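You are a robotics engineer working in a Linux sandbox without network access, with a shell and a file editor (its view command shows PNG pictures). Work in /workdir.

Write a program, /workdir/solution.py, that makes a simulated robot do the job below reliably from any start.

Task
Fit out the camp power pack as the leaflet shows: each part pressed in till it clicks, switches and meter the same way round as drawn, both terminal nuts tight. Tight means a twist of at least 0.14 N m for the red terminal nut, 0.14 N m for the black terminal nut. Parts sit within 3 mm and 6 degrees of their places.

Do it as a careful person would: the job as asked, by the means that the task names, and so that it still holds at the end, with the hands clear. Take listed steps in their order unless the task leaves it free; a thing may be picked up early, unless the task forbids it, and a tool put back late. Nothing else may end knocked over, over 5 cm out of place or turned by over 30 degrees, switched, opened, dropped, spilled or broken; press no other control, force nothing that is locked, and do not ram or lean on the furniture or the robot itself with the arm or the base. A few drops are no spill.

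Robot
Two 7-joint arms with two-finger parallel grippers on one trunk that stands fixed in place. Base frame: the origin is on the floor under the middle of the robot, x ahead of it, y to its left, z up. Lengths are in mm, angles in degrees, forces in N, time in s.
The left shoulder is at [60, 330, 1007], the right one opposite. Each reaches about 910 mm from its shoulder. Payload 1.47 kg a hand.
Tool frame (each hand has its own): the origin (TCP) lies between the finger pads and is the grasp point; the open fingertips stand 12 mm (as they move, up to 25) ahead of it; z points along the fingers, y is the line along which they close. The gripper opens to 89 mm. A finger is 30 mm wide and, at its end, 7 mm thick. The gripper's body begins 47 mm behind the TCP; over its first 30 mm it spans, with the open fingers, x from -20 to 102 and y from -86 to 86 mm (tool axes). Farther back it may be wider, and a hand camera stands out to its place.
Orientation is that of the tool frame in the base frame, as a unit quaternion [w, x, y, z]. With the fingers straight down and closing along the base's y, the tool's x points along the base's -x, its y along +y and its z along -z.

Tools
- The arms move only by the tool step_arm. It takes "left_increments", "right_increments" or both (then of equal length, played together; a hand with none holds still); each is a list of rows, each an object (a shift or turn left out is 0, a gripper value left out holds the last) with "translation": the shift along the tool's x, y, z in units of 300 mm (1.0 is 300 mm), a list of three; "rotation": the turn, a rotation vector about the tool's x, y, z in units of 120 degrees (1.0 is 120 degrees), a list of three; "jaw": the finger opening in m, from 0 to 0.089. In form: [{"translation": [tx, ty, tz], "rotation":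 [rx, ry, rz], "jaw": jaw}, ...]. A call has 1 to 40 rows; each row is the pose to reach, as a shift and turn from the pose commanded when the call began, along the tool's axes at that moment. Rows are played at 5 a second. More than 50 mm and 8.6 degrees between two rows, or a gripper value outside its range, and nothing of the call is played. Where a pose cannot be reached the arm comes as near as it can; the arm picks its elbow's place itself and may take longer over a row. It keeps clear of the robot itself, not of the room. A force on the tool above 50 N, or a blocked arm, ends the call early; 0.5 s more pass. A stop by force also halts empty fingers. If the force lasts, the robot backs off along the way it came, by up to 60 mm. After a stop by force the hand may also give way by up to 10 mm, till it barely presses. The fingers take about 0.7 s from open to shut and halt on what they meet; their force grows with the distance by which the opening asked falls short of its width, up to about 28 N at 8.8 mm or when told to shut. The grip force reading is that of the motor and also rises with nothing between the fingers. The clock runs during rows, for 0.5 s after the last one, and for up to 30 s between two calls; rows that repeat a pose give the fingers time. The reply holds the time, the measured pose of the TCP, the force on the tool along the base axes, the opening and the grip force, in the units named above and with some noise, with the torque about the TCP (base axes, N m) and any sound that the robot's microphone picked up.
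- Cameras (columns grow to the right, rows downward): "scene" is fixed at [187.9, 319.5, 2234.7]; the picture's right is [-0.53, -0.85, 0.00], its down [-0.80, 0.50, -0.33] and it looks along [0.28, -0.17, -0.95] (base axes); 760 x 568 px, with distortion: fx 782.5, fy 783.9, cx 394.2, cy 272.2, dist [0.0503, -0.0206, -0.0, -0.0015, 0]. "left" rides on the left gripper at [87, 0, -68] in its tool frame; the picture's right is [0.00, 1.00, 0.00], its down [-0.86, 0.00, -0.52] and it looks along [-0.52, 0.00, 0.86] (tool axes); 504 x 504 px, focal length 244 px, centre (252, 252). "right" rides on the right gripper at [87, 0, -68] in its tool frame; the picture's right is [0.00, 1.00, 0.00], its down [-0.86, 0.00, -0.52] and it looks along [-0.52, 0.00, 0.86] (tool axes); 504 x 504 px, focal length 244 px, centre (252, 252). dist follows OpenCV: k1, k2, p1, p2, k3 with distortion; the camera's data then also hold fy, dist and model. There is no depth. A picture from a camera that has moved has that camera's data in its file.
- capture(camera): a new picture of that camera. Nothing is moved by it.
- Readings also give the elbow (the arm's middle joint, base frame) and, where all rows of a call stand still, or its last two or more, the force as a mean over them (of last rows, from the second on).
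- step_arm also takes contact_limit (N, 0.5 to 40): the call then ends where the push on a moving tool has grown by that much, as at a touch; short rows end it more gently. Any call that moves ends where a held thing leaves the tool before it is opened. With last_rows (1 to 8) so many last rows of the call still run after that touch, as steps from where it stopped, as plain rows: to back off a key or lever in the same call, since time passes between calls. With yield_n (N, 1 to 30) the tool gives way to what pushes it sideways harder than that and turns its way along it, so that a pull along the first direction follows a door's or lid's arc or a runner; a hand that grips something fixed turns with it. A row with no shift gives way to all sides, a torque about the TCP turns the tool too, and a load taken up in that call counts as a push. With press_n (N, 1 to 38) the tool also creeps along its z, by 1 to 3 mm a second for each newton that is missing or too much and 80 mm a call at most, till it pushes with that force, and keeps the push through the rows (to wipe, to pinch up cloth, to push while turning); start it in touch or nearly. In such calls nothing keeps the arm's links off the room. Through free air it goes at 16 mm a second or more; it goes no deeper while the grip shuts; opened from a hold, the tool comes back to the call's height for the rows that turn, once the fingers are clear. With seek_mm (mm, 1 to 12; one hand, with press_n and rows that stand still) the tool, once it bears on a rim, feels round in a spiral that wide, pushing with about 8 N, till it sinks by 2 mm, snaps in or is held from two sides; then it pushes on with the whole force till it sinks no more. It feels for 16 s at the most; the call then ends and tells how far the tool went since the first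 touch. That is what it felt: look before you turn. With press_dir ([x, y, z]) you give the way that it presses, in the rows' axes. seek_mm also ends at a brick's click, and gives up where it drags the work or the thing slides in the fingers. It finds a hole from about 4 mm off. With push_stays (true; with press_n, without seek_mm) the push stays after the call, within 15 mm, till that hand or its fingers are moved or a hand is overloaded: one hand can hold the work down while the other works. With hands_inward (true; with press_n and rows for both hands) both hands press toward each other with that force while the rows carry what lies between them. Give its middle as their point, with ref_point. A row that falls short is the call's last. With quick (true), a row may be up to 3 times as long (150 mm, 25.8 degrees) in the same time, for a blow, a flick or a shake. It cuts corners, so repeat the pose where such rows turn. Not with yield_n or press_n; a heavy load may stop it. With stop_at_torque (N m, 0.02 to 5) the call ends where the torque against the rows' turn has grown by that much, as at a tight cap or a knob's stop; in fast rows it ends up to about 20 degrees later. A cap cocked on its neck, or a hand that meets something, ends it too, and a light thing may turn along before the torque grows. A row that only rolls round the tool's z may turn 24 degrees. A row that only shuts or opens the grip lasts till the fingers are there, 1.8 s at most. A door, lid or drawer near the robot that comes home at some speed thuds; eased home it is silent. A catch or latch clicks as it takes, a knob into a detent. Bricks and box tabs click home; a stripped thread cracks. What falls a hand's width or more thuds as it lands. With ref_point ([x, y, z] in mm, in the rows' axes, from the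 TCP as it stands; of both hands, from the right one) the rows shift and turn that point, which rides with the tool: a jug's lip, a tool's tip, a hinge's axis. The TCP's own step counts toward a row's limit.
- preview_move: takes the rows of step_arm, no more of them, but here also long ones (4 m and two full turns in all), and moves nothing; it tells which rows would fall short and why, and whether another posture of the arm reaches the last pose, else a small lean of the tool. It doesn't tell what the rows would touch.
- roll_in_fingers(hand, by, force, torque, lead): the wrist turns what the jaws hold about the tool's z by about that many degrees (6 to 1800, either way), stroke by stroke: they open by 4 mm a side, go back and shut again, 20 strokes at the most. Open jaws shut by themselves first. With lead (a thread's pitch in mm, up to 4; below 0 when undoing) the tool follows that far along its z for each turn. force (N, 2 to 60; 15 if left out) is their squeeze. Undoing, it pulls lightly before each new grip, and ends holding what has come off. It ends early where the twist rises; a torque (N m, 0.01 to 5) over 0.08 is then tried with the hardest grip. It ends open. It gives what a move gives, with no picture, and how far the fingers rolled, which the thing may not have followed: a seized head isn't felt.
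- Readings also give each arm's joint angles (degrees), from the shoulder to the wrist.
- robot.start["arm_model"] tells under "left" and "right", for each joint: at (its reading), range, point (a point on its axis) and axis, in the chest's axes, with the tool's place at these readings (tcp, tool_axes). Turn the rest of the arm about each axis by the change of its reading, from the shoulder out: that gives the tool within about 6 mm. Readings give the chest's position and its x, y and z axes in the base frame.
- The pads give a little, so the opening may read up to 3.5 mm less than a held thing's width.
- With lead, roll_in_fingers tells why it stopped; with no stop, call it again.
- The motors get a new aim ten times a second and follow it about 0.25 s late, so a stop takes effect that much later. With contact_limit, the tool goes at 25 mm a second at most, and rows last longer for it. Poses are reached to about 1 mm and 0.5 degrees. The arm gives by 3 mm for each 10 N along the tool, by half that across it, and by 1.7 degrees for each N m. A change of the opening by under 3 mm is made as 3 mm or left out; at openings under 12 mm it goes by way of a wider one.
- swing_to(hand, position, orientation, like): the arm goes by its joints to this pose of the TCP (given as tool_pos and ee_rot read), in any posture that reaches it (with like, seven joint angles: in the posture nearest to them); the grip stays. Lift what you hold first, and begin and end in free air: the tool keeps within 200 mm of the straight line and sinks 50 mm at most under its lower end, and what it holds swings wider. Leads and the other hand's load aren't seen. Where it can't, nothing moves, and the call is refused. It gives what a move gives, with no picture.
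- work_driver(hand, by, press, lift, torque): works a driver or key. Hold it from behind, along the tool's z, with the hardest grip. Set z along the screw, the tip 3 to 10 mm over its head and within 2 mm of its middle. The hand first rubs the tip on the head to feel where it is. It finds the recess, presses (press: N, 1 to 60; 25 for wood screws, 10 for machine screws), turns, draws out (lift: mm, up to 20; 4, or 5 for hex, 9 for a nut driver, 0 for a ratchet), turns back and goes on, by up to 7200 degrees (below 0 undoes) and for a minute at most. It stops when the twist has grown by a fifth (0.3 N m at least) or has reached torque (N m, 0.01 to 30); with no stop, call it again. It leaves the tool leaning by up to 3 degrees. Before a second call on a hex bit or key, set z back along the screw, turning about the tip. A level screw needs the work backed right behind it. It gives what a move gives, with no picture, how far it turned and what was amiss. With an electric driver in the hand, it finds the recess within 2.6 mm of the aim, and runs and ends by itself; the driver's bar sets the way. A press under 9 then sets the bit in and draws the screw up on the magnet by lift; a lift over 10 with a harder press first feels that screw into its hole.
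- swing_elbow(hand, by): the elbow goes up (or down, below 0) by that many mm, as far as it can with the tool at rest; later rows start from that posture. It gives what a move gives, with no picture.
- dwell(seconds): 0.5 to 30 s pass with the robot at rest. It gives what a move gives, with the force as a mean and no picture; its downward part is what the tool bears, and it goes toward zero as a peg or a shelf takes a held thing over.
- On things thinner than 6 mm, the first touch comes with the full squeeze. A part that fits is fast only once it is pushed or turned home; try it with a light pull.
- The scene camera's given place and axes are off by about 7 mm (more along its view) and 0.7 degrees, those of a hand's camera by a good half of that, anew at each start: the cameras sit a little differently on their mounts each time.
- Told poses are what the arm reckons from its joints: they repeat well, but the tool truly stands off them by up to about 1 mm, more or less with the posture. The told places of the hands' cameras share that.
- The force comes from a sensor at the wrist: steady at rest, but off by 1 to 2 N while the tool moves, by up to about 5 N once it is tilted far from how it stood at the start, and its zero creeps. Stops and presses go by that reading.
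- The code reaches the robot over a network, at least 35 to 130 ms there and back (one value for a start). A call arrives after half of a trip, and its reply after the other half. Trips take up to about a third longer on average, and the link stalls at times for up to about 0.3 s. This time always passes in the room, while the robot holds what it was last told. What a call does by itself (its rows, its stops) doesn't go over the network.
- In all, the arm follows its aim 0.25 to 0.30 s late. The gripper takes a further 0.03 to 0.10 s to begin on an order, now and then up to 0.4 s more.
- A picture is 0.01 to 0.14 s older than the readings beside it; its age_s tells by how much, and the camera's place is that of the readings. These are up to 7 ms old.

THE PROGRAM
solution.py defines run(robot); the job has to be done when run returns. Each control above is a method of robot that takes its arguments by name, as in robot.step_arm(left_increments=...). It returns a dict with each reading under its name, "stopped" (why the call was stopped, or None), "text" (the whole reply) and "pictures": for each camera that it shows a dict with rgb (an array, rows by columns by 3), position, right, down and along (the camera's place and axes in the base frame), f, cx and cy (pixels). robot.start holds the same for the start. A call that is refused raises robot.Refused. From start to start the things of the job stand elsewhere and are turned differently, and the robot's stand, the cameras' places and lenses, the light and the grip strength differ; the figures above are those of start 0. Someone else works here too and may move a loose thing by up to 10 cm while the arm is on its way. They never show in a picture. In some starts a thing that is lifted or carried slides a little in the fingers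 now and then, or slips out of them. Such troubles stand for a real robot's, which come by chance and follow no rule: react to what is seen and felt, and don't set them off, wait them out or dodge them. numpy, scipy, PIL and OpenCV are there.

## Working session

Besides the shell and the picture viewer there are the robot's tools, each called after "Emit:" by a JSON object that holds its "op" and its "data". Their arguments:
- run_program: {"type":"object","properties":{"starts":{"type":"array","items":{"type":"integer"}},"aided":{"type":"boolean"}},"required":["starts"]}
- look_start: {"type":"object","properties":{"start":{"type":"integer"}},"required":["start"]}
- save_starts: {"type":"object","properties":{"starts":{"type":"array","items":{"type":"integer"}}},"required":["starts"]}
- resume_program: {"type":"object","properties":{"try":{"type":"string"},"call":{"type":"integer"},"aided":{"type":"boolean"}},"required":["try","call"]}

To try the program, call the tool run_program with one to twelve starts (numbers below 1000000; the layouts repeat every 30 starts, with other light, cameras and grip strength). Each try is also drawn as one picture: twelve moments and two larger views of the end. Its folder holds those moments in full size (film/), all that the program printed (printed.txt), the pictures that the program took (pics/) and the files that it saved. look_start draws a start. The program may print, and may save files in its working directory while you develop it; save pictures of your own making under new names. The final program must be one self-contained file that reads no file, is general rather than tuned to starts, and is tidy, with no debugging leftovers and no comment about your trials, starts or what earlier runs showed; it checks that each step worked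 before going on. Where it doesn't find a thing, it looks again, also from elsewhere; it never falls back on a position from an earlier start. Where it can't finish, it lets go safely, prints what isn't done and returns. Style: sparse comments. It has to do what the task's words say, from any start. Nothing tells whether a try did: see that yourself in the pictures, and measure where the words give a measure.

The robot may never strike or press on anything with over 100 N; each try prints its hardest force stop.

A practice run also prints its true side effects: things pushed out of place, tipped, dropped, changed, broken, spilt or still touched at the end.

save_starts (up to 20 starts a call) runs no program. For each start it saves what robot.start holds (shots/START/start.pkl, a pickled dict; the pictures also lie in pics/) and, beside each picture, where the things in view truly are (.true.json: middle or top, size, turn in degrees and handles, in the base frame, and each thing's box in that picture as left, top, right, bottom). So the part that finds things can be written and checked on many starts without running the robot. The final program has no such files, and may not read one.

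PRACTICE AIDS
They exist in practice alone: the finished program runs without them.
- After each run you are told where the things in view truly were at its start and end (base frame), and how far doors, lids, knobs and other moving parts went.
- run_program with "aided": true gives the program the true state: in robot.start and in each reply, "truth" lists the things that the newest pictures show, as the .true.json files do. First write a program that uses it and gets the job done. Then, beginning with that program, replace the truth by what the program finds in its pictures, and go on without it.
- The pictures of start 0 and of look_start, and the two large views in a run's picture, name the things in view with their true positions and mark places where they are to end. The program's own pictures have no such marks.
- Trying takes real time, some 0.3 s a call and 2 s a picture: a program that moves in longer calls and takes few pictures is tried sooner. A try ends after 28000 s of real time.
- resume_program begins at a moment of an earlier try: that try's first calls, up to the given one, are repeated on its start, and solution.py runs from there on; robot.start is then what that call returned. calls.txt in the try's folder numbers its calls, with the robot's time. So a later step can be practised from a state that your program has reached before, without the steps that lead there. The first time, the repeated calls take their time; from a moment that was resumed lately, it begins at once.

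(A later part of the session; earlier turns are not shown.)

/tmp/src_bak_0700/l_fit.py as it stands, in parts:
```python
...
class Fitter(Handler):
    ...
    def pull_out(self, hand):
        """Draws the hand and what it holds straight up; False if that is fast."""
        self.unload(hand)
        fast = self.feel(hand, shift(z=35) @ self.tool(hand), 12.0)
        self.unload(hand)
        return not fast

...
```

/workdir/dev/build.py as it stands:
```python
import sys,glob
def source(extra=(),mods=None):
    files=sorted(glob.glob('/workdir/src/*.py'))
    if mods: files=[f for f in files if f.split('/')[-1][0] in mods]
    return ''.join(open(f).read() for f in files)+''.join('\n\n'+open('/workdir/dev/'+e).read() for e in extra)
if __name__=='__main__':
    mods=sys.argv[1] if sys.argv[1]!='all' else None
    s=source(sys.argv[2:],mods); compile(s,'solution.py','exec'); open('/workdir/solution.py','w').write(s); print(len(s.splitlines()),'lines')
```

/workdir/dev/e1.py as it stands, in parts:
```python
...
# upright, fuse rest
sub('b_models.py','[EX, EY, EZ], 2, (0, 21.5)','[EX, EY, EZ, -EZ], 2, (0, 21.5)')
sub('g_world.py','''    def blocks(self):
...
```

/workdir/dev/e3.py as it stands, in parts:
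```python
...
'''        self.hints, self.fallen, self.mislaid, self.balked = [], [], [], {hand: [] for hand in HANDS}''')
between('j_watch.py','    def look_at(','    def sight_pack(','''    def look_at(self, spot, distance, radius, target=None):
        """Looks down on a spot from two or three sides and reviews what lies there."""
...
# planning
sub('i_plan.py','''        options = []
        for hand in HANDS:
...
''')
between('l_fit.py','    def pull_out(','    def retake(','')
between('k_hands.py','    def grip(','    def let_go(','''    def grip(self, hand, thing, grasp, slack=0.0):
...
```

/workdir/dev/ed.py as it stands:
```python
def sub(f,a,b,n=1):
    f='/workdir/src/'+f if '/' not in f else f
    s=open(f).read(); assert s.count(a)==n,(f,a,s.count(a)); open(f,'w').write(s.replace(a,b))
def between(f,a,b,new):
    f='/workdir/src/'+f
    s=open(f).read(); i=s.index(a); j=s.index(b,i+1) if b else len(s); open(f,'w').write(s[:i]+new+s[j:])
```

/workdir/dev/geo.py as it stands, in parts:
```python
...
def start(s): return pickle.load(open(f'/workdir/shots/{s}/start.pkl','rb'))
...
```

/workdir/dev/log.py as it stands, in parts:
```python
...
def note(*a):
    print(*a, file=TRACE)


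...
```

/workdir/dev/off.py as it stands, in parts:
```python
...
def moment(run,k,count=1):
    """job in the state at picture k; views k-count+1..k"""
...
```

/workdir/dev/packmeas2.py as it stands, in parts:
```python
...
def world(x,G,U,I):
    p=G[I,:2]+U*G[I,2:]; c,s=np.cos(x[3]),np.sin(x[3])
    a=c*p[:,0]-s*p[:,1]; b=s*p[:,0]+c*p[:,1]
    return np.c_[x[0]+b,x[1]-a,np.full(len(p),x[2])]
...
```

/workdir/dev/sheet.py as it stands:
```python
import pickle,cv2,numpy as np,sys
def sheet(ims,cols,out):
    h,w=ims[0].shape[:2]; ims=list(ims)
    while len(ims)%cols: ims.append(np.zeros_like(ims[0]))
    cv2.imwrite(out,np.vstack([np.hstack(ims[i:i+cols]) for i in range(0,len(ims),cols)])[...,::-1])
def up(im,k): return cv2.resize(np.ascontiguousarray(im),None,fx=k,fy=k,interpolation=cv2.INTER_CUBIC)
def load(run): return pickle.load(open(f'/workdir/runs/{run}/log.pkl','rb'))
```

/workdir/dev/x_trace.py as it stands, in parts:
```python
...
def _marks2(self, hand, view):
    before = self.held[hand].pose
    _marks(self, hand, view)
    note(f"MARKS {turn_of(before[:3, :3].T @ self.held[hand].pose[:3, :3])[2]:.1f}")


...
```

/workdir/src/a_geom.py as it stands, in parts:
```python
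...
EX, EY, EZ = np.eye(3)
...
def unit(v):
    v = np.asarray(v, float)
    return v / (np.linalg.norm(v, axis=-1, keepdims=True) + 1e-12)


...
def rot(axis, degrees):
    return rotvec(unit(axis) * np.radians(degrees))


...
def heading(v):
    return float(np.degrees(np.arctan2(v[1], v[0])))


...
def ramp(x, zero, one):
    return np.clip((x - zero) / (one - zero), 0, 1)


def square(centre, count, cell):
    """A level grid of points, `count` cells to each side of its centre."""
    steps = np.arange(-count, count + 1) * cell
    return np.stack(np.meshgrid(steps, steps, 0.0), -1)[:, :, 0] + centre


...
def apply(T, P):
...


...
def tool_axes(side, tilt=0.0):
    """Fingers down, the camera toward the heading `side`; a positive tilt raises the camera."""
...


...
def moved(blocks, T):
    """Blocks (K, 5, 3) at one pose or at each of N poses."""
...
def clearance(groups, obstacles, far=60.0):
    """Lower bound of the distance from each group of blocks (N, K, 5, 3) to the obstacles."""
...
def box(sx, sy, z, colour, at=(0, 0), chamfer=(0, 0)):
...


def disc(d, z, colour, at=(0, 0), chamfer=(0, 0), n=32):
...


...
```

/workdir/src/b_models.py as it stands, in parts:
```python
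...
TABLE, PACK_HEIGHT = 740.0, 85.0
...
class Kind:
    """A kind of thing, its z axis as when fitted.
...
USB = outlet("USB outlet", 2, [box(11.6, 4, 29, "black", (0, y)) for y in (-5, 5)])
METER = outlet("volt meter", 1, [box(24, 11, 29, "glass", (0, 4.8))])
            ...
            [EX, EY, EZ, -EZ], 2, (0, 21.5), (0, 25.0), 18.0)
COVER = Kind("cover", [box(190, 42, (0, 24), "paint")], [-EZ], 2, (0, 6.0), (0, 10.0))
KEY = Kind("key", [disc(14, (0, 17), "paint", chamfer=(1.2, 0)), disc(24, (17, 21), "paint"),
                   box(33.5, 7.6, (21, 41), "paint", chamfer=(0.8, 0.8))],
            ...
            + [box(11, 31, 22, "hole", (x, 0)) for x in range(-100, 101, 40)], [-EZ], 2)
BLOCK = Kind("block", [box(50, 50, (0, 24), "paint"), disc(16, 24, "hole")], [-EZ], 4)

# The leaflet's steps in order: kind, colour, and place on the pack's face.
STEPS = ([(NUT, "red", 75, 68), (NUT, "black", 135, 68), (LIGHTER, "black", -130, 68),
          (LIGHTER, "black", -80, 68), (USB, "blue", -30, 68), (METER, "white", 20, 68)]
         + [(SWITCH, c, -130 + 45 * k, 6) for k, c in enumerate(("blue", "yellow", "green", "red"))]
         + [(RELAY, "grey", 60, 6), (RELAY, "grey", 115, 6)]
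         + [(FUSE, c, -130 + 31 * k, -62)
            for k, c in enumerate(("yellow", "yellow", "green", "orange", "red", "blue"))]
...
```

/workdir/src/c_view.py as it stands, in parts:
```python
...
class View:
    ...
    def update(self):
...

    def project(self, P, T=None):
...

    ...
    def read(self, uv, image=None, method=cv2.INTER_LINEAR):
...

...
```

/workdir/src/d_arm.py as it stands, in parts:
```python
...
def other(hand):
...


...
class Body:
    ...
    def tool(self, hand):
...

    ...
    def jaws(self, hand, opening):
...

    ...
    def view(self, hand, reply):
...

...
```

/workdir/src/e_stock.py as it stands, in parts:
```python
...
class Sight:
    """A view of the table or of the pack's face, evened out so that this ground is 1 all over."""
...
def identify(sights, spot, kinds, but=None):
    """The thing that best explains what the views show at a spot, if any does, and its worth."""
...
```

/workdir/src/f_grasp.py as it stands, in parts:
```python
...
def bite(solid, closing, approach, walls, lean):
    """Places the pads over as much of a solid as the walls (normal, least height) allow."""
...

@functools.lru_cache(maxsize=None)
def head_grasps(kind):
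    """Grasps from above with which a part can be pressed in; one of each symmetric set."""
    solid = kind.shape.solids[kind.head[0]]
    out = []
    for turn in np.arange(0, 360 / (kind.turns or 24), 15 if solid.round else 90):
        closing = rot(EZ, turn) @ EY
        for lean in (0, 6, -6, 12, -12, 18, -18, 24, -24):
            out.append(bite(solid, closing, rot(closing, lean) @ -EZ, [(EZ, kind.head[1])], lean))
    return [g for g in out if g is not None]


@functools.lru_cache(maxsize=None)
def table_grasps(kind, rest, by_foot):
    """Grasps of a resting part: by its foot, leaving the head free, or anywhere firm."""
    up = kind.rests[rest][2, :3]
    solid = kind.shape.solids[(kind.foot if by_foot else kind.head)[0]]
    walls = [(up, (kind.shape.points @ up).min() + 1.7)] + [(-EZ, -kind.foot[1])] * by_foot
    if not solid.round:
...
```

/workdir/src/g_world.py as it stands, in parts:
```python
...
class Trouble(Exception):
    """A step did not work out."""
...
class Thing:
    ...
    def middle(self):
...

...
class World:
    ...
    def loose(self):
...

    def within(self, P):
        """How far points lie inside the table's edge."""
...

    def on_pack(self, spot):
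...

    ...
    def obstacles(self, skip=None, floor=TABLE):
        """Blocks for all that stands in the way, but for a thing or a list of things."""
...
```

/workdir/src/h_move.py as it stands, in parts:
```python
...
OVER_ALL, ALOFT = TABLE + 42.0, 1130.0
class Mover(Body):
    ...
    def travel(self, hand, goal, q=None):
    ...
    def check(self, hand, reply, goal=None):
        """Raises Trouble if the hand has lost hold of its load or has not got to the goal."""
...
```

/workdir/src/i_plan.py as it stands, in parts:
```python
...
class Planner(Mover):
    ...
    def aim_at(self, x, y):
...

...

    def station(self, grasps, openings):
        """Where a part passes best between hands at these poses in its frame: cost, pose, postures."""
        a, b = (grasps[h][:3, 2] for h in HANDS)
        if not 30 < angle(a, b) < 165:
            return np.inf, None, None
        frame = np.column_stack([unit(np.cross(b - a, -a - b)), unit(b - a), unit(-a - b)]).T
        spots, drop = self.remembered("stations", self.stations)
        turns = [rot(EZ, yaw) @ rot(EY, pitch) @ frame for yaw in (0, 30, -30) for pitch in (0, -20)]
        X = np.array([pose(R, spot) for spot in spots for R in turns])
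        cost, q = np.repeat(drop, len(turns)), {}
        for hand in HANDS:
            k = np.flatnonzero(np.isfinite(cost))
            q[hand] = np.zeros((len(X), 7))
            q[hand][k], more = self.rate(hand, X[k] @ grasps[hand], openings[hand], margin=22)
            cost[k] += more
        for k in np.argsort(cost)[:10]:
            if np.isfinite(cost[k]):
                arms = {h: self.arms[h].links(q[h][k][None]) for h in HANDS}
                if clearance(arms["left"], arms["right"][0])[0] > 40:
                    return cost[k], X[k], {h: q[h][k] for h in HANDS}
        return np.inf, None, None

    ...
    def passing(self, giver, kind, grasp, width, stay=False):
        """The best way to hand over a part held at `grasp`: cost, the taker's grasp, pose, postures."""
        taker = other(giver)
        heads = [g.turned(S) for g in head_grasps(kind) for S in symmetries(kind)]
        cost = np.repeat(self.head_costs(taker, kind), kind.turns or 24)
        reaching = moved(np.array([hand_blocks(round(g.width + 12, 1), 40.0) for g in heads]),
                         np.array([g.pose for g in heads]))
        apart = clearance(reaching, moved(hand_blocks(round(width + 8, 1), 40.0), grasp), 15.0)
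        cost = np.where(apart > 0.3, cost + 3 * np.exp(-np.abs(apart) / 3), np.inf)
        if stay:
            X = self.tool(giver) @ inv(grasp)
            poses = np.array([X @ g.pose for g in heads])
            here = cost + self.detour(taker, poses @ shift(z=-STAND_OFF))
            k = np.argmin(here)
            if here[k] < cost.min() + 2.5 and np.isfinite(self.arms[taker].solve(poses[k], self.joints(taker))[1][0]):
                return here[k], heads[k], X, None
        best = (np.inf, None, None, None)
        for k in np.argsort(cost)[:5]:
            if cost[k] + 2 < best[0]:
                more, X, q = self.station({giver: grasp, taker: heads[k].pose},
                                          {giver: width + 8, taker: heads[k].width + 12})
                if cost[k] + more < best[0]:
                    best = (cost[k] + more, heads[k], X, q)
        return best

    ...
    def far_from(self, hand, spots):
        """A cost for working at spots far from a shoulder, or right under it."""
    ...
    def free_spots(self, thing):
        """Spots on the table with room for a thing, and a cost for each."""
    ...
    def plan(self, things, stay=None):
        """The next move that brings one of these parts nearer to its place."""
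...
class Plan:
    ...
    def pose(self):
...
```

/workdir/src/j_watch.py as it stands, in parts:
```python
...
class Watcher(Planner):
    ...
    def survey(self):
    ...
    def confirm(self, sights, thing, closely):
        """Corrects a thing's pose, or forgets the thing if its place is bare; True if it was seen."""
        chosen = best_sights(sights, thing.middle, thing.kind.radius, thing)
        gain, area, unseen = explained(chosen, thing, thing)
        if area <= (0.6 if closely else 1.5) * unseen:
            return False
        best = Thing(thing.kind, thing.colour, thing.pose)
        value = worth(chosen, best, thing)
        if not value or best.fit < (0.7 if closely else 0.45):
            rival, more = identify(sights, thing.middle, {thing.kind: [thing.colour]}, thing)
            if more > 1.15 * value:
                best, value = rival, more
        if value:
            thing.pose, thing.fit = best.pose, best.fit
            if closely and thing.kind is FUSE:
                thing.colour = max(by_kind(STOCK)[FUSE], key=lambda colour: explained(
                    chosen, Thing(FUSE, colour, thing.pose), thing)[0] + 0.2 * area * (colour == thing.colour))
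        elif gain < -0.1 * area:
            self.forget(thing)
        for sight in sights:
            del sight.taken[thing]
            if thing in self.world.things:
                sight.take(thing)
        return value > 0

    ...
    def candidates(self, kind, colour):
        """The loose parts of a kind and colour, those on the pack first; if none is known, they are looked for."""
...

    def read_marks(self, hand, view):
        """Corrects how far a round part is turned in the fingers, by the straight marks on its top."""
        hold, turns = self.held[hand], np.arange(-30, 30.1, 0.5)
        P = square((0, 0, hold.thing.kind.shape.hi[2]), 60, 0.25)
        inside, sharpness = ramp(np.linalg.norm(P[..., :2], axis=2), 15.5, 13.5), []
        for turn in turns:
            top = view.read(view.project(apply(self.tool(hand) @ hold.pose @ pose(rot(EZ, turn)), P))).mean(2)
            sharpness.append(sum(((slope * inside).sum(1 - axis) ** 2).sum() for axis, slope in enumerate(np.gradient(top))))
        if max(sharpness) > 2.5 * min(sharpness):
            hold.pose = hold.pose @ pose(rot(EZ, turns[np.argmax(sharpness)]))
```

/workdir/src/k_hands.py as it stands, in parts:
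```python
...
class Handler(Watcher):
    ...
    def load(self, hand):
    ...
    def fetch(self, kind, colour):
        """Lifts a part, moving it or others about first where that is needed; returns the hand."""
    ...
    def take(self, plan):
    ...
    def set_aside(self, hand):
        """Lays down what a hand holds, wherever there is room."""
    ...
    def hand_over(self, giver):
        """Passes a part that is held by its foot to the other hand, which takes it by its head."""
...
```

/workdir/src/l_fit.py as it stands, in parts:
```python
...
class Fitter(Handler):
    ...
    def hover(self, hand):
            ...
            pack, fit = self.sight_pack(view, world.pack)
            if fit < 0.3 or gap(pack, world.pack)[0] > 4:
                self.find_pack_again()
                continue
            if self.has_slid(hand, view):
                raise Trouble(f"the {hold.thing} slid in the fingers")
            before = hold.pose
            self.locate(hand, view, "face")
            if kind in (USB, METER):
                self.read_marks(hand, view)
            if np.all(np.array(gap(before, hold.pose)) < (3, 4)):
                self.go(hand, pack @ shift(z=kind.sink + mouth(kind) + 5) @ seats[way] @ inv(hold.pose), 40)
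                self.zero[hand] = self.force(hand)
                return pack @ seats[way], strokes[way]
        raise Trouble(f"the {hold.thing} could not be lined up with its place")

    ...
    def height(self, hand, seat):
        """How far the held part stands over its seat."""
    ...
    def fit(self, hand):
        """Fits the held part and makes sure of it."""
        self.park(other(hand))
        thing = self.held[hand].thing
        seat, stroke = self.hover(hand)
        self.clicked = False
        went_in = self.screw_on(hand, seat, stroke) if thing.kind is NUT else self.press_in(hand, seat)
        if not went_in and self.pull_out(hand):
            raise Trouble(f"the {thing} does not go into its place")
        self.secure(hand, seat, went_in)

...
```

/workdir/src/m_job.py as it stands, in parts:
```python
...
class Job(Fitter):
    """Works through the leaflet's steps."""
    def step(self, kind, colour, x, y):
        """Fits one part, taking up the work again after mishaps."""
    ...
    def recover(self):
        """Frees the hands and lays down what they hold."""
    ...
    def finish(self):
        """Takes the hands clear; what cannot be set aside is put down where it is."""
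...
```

```bash
cd /workdir/dev; export OMP_NUM_THREADS=1 OPENBLAS_NUM_THREADS=1; cat > /tmp/e2.py <<'E'
from ed import *
between('j_watch.py','    def read_marks(',None,'''    def read_marks(self, hand, view):
        """Corrects how far a round part is turned in the fingers, by the marks on its top; False if none are seen."""
        hold, shape = self.held[hand], self.held[hand].thing.kind.shape
        P = square((0, 0, shape.hi[2]), 60, 0.25)
        inside = ramp(np.linalg.norm(P[..., :2], axis=2), 15.5, 13.5)
        marks = np.any([np.all((P > s.lo)[..., :2] & (P < s.hi)[..., :2], axis=2) for s in shape.solids if s.flat], 0)
        pattern = inside * (marks - np.average(marks, weights=inside))

        def top(turn):
            return view.read(view.project(apply(self.tool(hand) @ hold.pose @ pose(rot(EZ, turn)), P))).mean(2)

        def contrast(turn):
            return -(top(turn) * pattern).sum() / (pattern ** 2).sum()

        def sharpness(turn):
            return sum(((slope * inside).sum(1 - axis) ** 2).sum() for axis, slope in enumerate(np.gradient(top(turn))))

        rough = max(np.arange(-180, 180, 5) / hold.thing.kind.turns, key=contrast)
        if contrast(rough) < 0.05:
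            return False
        hold.pose = hold.pose @ pose(rot(EZ, max(rough + np.arange(-10, 10.1, 0.5), key=sharpness)))
        return True
''')
sub('l_fit.py','''            if kind in (USB, METER):
                self.read_marks(hand, view)
            if np.all''','''            if kind in (USB, METER) and not self.read_marks(hand, view):
                raise Trouble(f"the marks on the {hold.thing} are not to be seen")
            if np.all''')
sub('b_models.py','''COVER = Kind("cover", [box(190, 42, (0, 24), "paint")], [-EZ], 2, (0, 6.0), (0, 10.0))
''','''COVER = Kind("cover", [box(190, 42, (0, 24), "paint")], [-EZ, EY, EZ], 2, (0, 24.0), (0, 10.0))
''')
sub('b_models.py','''BLOCK = Kind("block", [box(50, 50, (0, 24), "paint"), disc(16, 24, "hole")], [-EZ], 4)
''','''BLOCK = Kind("block", [box(50, 50, (0, 24), "paint"), disc(16, 24, "hole")], [-EZ], 4)

# Which side of the clear cover is the open one does not show; that is found by touch.
COVER.ways = [(rest, yaw) for rest, yaw in COVER.ways if rest < 2 and yaw < 180]
OVERTURNED = pose(rot(EX, 180), (0, 0, 24))
''')
between('f_grasp.py','@functools.lru_cache(maxsize=None)\ndef table_grasps','    out = []\n    for (part','''@functools.lru_cache(maxsize=None)
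def table_grasps(kind, rest, by_foot):
    """Grasps of a resting part: by its foot (the cover by an end), leaving the head free, or anywhere firm."""
    up = kind.rests[rest][2, :3]
    solid = kind.shape.solids[(kind.foot if by_foot else kind.head)[0]]
    walls = [(up, (kind.shape.points @ up).min() + 1.7)] + [(-EZ, -kind.foot[1])] * (by_foot and kind is not COVER)
    if kind is COVER and by_foot:
        ways = [(box(28, 42, (0, 24), "paint", (x, 0)), closing) for x in (-81, 81) for closing in (EY, EZ)]
    elif not solid.round:
        ways = [(solid, EX), (solid, EY)]
    elif abs(up[2]) > 0.9:
        ways = [(solid, rot(EZ, turn) @ EX) for turn in range(0, 180, 15)]
    else:
        ways = [(solid, unit(np.cross(up, EZ)))]
    if not by_foot:
        low, high = kind.shape.lo[2], kind.shape.hi[2]
        ways.append((box(*(solid.hi - solid.lo)[:2] * 0.7, (low, high), "paint"), EZ))
''')
sub('b_models.py','2, (0, 24.0), (0, 10.0))','2, (0, 6.0), (0, 10.0))')
sub('i_plan.py','''    def station(self, grasps, openings):''','''    def station(self, kind, grasps, openings):''')
sub('i_plan.py','''        X = np.array([pose(R, spot) for spot in spots for R in turns])
        cost, q = np.repeat(drop, len(turns)), {}
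''','''        X = np.array([pose(R, spot + 80 * (kind is COVER) * EZ) for spot in spots for R in turns])
        cost, q = np.repeat(drop, len(turns)), {}
        if kind is COVER:
            cost[clearance(moved(kind.shape.blocks, X), self.world.obstacles(None, OVER_ALL)) < 25] = np.inf
''')
sub('i_plan.py','''self.station({giver: grasp, taker: heads[k].pose},''','''self.station(kind, {giver: grasp, taker: heads[k].pose},''')
sub('j_watch.py','''        if value:
            thing.pose, thing.fit = best.pose, best.fit
''','''        if value:
            if thing.kind is COVER and best.pose[:3, 2] @ thing.pose[:3, 2] < -0.5:
                best.pose = best.pose @ OVERTURNED
            thing.pose, thing.fit = best.pose, best.fit
''')
sub('l_fit.py','''        if not went_in and self.pull_out(hand):
''','''        if not went_in and thing.kind is COVER and self.height(hand, seat) > 12:
            hold.pose, hold.rest = hold.pose @ OVERTURNED, COVER.rests[2]
        if not went_in and self.pull_out(hand):
''')
sub('l_fit.py','''        thing = self.held[hand].thing
        seat, stroke''','''        hold, thing = self.held[hand], self.held[hand].thing
        seat, stroke''')
E
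PYTHONPATH=. python /tmp/e2.py; sed -i 's/    _marks(self, hand, view)/    out = _marks(self, hand, view)/; s/^\(    note(f"MARKS .*\)$/\1\n    return out/' x_trace.py; grep -n -A6 "def _marks2" x_trace.py; cat t_stock.py; cat > t_tmp.py <<'E'
from off import *
print(COVER.usual,[r[2,:3].round(2) for r in COVER.rests],len(COVER.ways))
run='030_start37'
m,vs=moment(run,271)
w=m.world
cov=[t for t in w.loose() if t.kind is COVER][0]
for rest in (0,1,2):
  for xy,yaw in (((460,-240),0),((650,400),40),((620,-420),100)):
    cov.pose=pose(rot(EZ,yaw),(*xy,TABLE))@COVER.rests[rest]; m.aim_at(-52.5,-62)
    t0=time.time(); p=m.plan([cov]); 
    print(rest,cov.rest,cov.upright,len(table_grasps(COVER,rest,True)),round(p.cost,1),p.hand,None if p.target is None else p.target[:3,3].round(), p.grasp and (p.grasp.pose[:3,3].round(),p.grasp.pose[:3,2].round(2),p.grasp.width),round(time.time()-t0,1))
    if rest and p.grasp:
        c,g,X,q=m.passing(p.hand,COVER,p.grasp.pose,p.grasp.width); print('    pass',c,g and g.pose[:3,2].round(2),None if X is None else (X[:3,3].round(),X[:3,0].round(2)),q)
E
python t_tmp.py
```

```text
103:def _marks2(self, hand, view):
104-    before = self.held[hand].pose
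105-    out = _marks(self, hand, view)
106-    note(f"MARKS {turn_of(before[:3, :3].T @ self.held[hand].pose[:3, :3])[2]:.1f}")
107-    return out
108-
109-
from off import *
from collections import Counter
want=Counter([f'{c} {k.name}' for k,c,_,_ in STEPS]+['wood rack','wood block'])
for n in map(int,sys.argv[2:]):
    run=f'{sys.argv[1]}_start{n}'; b,vs=prepared(run); w=b.world; t=time.time()
    sights=[Sight(v,w) for v in vs]
    things=discover(sights,apply(w.pack,(0,100,0)),660,by_kind(STOCK)); errs,bad=compare(things,n); got=Counter(map(str,things))
    print(n,f'{time.time()-t:.0f}s','missing',dict(want-got),'extra',dict(got-want),'bad',bad,'max %.1f mm %s, %.1f deg %s'%(max(errs)[0],max(errs)[2],*max((e[1],e[2]) for e in errs)),'lowfit',sorted((round(float(t.fit),2),str(t)) for t in things)[:2],'share',min((round(float(t.share),2),str(t)) for t in things),flush=True)
    pickle.dump(dict(pack=w.pack,leaflet=w.leaflet,table=w.table,things=[(t.kind.name,t.colour,t.pose,t.fit) for t in things]),open(f'/workdir/dev/worlds/{n%30}.pkl','wb'))
1 [array([0., 0., 1.]), array([-0., -1.,  0.]), array([-0.,  0., -1.])] 72
0 0 True 44 0.7 right None (array([ 0.,  0., 35.]), array([ 0.,  0., -1.]), 42.0) 0.1
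0 0 True 44 0.8 left None (array([ 0.,  0., 35.]), array([ 0.,  0., -1.]), 42.0) 0.1
0 0 True 44 0.9 right None (array([ 0.,  0., 35.]), array([ 0.,  0., -1.]), 42.0) 0.1
1 1 False 44 4.2 left None (array([-81., -10.,  12.]), array([0., 1., 0.]), 24.0) 0.3
    pass 2.4682539656029028 [ 0.  0. -1.] (array([525., 280., 915.]), array([-1.,  0.,  0.])) {'left': array([-20.38,  22.18,   3.76,  92.88,  41.58,  83.11, 151.23]), 'right': array([30.38, 28.18, 14.76, 89.71, 42.79, 38.66, 13.1 ])}
1 1 False 44 4.1 left None (array([-81., -10.,  12.]), array([0., 1., 0.]), 24.0) 0.3
    pass 2.4682539656029028 [ 0.  0. -1.] (array([525., 280., 915.]), array([-1.,  0.,  0.])) {'left': array([-20.38,  22.18,   3.76,  92.88,  41.58,  83.11, 151.23]), 'right': array([30.38, 28.18, 14.76, 89.71, 42.79, 38.66, 13.1 ])}
1 1 False 44 4.3 right None (array([-81., -10.,  12.]), array([0., 1., 0.]), 24.0) 0.3
    pass 2.404205084997633 [ 0.  0. -1.] (array([600., 280., 915.]), array([1., 0., 0.])) {'left': array([-23.  ,  22.38,   3.44,  90.96,  40.56,  86.23, 150.35]), 'right': array([32.19, 31.42, 15.9 , 86.84, 40.52, 36.49, 15.86])}
2 2 False 44 2.8 right None (array([78.,  0., -4.]), array([0.17, 0.  , 0.98]), 42.0) 0.9
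    pass 4.0176857353411615 [ 0.1   0.   -0.99] (array([ 600., -200.,  965.]), array([ 0.  ,  0.03, -1.  ])) {'left': array([   7.81,   34.22,   16.72,   97.06,   91.16,   62.28, -130.67]), 'right': array([ -27.91,   42.42,    9.75,   95.77,   64.94,   93.1 , -138.73])}
2 2 False 44 2.6 left None (array([84.,  0., -4.]), array([-0.17,  0.  ,  0.98]), 42.0) 0.8
    pass 3.315286513831923 [-0.1   0.   -0.99] (array([ 600., -200.,  915.]), array([-0.  ,  0.03,  1.  ])) {'left': array([10.3 , 33.31, 17.7 , 93.86, 91.02, 59.31, 53.46]), 'right': array([ -30.57,   40.96,    8.8 ,   92.73,   63.5 ,   97.72, -135.66])}
2 2 False 44 2.8 right None (array([84.,  0., -4.]), array([-0.17,  0.  ,  0.98]), 42.0) 1.1
    pass 3.3891871241471403 [-0.1   0.   -0.99] (array([600., 280., 915.]), array([ 0.  , -0.03,  1.  ])) {'left': array([ -37.96,   47.94,    9.7 ,   80.93,   58.05,  104.63, -132.88]), 'right': array([14.12, 41.85, 25.52, 82.64, 87.9 , 48.55, 56.51])}
```

```bash
cd /workdir/dev; export OMP_NUM_THREADS=1 OPENBLAS_NUM_THREADS=1; cat > t_cov3.py <<'E'
from off import *
# cover: worth of the flat and the side rest in surveys and close views
for d in sorted(glob.glob('/workdir/runs/029_*')+glob.glob('/workdir/runs/030_*'))[int(sys.argv[1])::2]:
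    run=d.split('/')[-1]
    try: L,S=[pickle.load(open(f'{d}/{f}.pkl','rb')) for f in ('log','states')]
    except: continue
    tr=open(d+'/trace.txt').read().splitlines()
    k0=[int(l.split('#')[1].split()[0]) for l in tr[:[i for i,l in enumerate(tr) if l.startswith('STEP')][0]] if 'picture #' in l][-1]
    m,_=moment(run,k0+1); things=m.world.things; cams=m.cameras
    def views(k,count):
        vs=[]
        for hand,pic,now in L[k-count+1:k+1]:
            pic=dict(pic); pic['rgb']=cv2.imdecode(np.frombuffer(pic['rgb'],np.uint8),1); m.now.update(now)
            vs.append(m.view(hand,dict(pictures={hand:pic})))
        return vs
    def both(vs):
        cov=[t for t in m.world.loose() if t.kind is COVER][0]
        sights=[Sight(v,m.world) for v in vs]
        for s in sights:
            for t in m.world.loose():
                if t is not cov: s.take(t)
        out=[]; ways=COVER.ways
        for r in (0,1):
            COVER.ways=[w for w in ways if w[0]==r]; t,v=identify(sights,cov.middle,{COVER:['clear']}); out.append((v,t.fit if t else 0))
        COVER.ways=ways
        return '%.0f(%.2f)/%.0f(%.2f)'%(*out[0],*out[1])
    res=[both(views(k0,k0+1))]
    for i,l in enumerate(tr):
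        if l.startswith('CONFIRM* clear cover'):
            k=[int(x.split('#')[1].split()[0]) for x in tr[:i] if 'picture #' in x][-1]
            m,vs=moment(run,k)
            cov=[t for t in m.world.loose() if t.kind is COVER]
            if cov and not m.world.on_pack(cov[0].middle): res.append(both(vs))
            if len(res)>3: break
    print(run,*res,flush=True)
E
python t_cov3.py 0 > /tmp/o0 2>&1 & python t_cov3.py 1 > /tmp/o1 2>&1; wait; cat /tmp/o0 /tmp/o1
```

```text
029_start30 4937(0.51)/1124(0.16) 4636(0.50)/1624(0.25) 4733(0.56)/1143(0.17) 5500(0.71)/1646(0.30)
029_start32 4963(0.55)/1968(0.28)
029_start35 5806(0.58)/1256(0.13) 4422(0.51)/0(0.00)
029_start51 5451(0.63)/1353(0.16)
029_start54 4348(0.44)/0(0.00) 2416(0.24)/0(0.00) 2733(0.30)/0(0.00) 2695(0.28)/0(0.00)
030_start37 4280(0.50)/1343(0.16) 5515(0.62)/940(0.13) 1480(0.26)/958(0.22) 1334(0.23)/880(0.21)
030_start39 4038(0.49)/0(0.00) 2755(0.39)/787(0.18)
030_start41 4369(0.45)/1440(0.20) 4271(0.55)/953(0.18)
030_start43 4678(0.53)/1193(0.15) 3090(0.35)/0(0.00) 4130(0.49)/1448(0.29) 4708(0.54)/0(0.00)
030_start45 4973(0.55)/1235(0.14) 3387(0.37)/0(0.00) 3909(0.43)/0(0.00) 2925(0.30)/1138(0.18)
029_start31 3658(0.38)/1384(0.18) 2174(0.22)/0(0.00)
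029_start33 3578(0.37)/1008(0.13) 4645(0.42)/0(0.00) 2148(0.29)/1184(0.21) 2230(0.21)/0(0.00)
029_start36 4259(0.50)/1785(0.25) 2940(0.40)/791(0.12) 3925(0.54)/921(0.18) 3750(0.50)/919(0.17)
029_start53 3028(0.35)/1100(0.14) 5192(0.58)/1690(0.24) 4314(0.54)/1565(0.24) 4598(0.56)/1630(0.36)
029_start55 2700(0.27)/0(0.00) 1776(0.18)/0(0.00)
030_start38 3995(0.39)/0(0.00) 3852(0.42)/0(0.00) 2630(0.26)/889(0.14) 3081(0.31)/0(0.00)
030_start40 4524(0.48)/1498(0.23) 2602(0.30)/0(0.00)
030_start42 3748(0.46)/0(0.00) 3430(0.39)/0(0.00)
030_start44 5245(0.56)/1571(0.21) 2823(0.31)/0(0.00)
030_start46 4368(0.54)/1219(0.17) 4301(0.49)/0(0.00)
```

```bash
cd /workdir/dev; cat build.py; sed -n 120,220p x_trace.py; grep -l "resume\|RESUME" *.py; grep -n "^STEP 1[28] " ../runs/030_start4[02]/trace.txt ../runs/030_start38/trace.txt
```

```text
import sys,glob
def source(extra=(),mods=None):
    files=sorted(glob.glob('/workdir/src/*.py'))
    if mods: files=[f for f in files if f.split('/')[-1][0] in mods]
    return ''.join(open(f).read() for f in files)+''.join('\n\n'+open('/workdir/dev/'+e).read() for e in extra)
if __name__=='__main__':
    mods=sys.argv[1] if sys.argv[1]!='all' else None
    s=source(sys.argv[2:],mods); compile(s,'solution.py','exec'); open('/workdir/solution.py','w').write(s); print(len(s.splitlines()),'lines')
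    before = self.held[hand].pose
    out = _slid(self, hand, view)
    if out:
        middle = self.held[hand].thing.kind.shape.middle
        note(f"SLID {(apply(self.held[hand].pose, middle) - apply(before, middle)).round(1)} {gap(before, self.held[hand].pose)[1]:.0f}")
    return out


Watcher.has_slid = _slid2
_wrap(Fitter, "press", None, lambda m, o, hand, *a: f"PRESSED {m.clicked} {o:.0f}N " + (f"h={m.height(hand, m.world.pack @ m.site @ shift(z=-m.held[hand].thing.kind.sink)):.1f}" if m.held[hand] else ""))


def _seated(m, out, hand, seat):
    hold = m.held[hand]
    D = inv(m.tool(hand)) @ seat
    STATES[f"true{len(LOG) - 1}"] = (D, m.clicked)
    return f"SEATED {out} {m.clicked} err {(D - hold.pose)[:3, 3].round(1)} {turn_of(D[:3, :3] @ hold.pose[:3, :3].T).round(1)} F={m.load(hand)[2]:.0f}"


_wrap(Fitter, "press_in", None, _seated)
_wrap(Fitter, "seek", None, lambda m, o, *a: f"SEEK {o}")
_wrap(Fitter, "twist", None, lambda m, o, *a: f"     twist {o:.2f}")
for _cls, _n in ((Handler, "hand_over"), (Handler, "lay_down"), (Handler, "set_aside"), (Fitter, "fit"), (Fitter, "push_home"), (Job, "recover"), (Watcher, "look_at"), (Handler, "take"), (Handler, "slide"), (Handler, "close_in"), (Fitter, "retake"), (Fitter, "wriggle"), (Mover, "untangle"), (Fitter, "find_pack_again")):
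    _wrap(_cls, _n, lambda *a, _n=_n, **k: _n.upper())
_wrap(Job, "gather", lambda m, k: f"GATHER {[(str(t), s.round()) for t, s in m.fallen]}" if m.fallen else "")
_run = run
_job_step = Job.step


def _go_on(self, *a):
    try:
        _job_step(self, *a)
    except Exception as e:
        note("GAVE UP", traceback.format_exc())
        print("GAVE UP", a[1], a[0].name, repr(e))
        self.stick_hand = None
        try:
            self.recover()
        except Exception:
            note(traceback.format_exc())
        GIVEN.append(1)
        self.fallen, self.mislaid = [], []
        if len(GIVEN) > 2:
            raise Trouble("too many")


GIVEN = []
Job.step = _go_on


def run(robot):
    STATES["model"] = {k: robot.start[k] for k in ("arm_model", "chest position")}
    try:
        _run(robot)
    except Exception:
        note(traceback.format_exc())
        print(traceback.format_exc()[-600:])
    finally:
        pickle.dump(STATES, open("states.pkl", "wb"))
        save_log()
../runs/030_start40/trace.txt:1266:STEP 12 yellow fuse call 1010 t=1693
../runs/030_start40/trace.txt:1914:STEP 18 clear cover call 1521 t=2518
../runs/030_start42/trace.txt:1326:STEP 12 yellow fuse call 1099 t=1930
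../runs/030_start42/trace.txt:1895:STEP 18 clear cover call 1550 t=2665
../runs/030_start38/trace.txt:991:STEP 12 yellow fuse call 791 t=1312
../runs/030_start38/trace.txt:1603:STEP 18 clear cover call 1275 t=2084
```

```bash
cd /workdir/dev; export OMP_NUM_THREADS=1 OPENBLAS_NUM_THREADS=1; cat > x_cov.py <<'E'
def _tumble(m, kind, colour):
    hand = m.fetch(kind, colour)
    hold = m.held[hand]
    spots, cost = m.free_spots(hold.thing)
    cost = cost + m.far_from(hand, spots) + 3 * ramp(m.world.within(spots), 220, 120)
    spot = spots[np.argmin(cost)]
    m.travel(hand, pose(tool_axes(heading(spot - m.arms[hand].shoulder), RNG.uniform(25, 45)), (*spot[:2], 830)))
    note("FAULT tumble")
    m.jaws(hand, hold.width + 8)
    m.jaws(hand, hold.width - 12)
    with contextlib.suppress(Trouble):
        m.check(hand, m.now)
    m.recover()


def _on_side(m):
    global head_grasps
    cover = m.candidates(COVER, "clear")[0]
    cover.pose = cover.pose @ OVERTURNED
    real = head_grasps
    hand = m.fetch(COVER, "clear")
    head_grasps = lambda kind: [bite(box(28, 42, (0, 24), "paint", (x, 0)), s * EZ, -EY, [], 0) for x in (-81, 81) for s in (1, -1)]
    m.head_costs = lambda hand, kind: np.zeros(4)
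    try:
        m.hand_over(hand)
    finally:
        head_grasps = real
        del m.head_costs
        m.known = {}
    hand = other(hand)
    m.held[hand].rest = COVER.rests[1]
    thing = m.held[hand].thing
    m.set_aside(hand)
    note("FAULT side", thing.middle.round())
    if thing in m.world.things:
        m.world.things.remove(thing)
    m.fallen.append((thing, thing.middle + (20, 20, 100)))
    m.recover()


def _run(robot):
    global RNG
    RNG = np.random.default_rng(int(np.abs(robot.start["left_joint angles"]).sum() * 10))
    job = Job(robot)
    job.survey()
    for k in (4, 5, 13, 16, 18):
        job.aim_at(*STEPS[k][2:])
        try:
            if k in (4, 5):
                _tumble(job, *STEPS[k][:2])
            if k == 18 and RNG.random() < 0.6:
                _on_side(job)
            elif k == 18:
                note("FAULT flip")
                cover = job.candidates(COVER, "clear")[0]
                cover.pose = cover.pose @ OVERTURNED
        except Trouble as e:
            note("SETUP FAILED", e)
            job.recover()
        job.step(*STEPS[k])
    job.finish()
E
python build.py all log.py x_trace.py x_cov.py
```

```text
2997 lines
```

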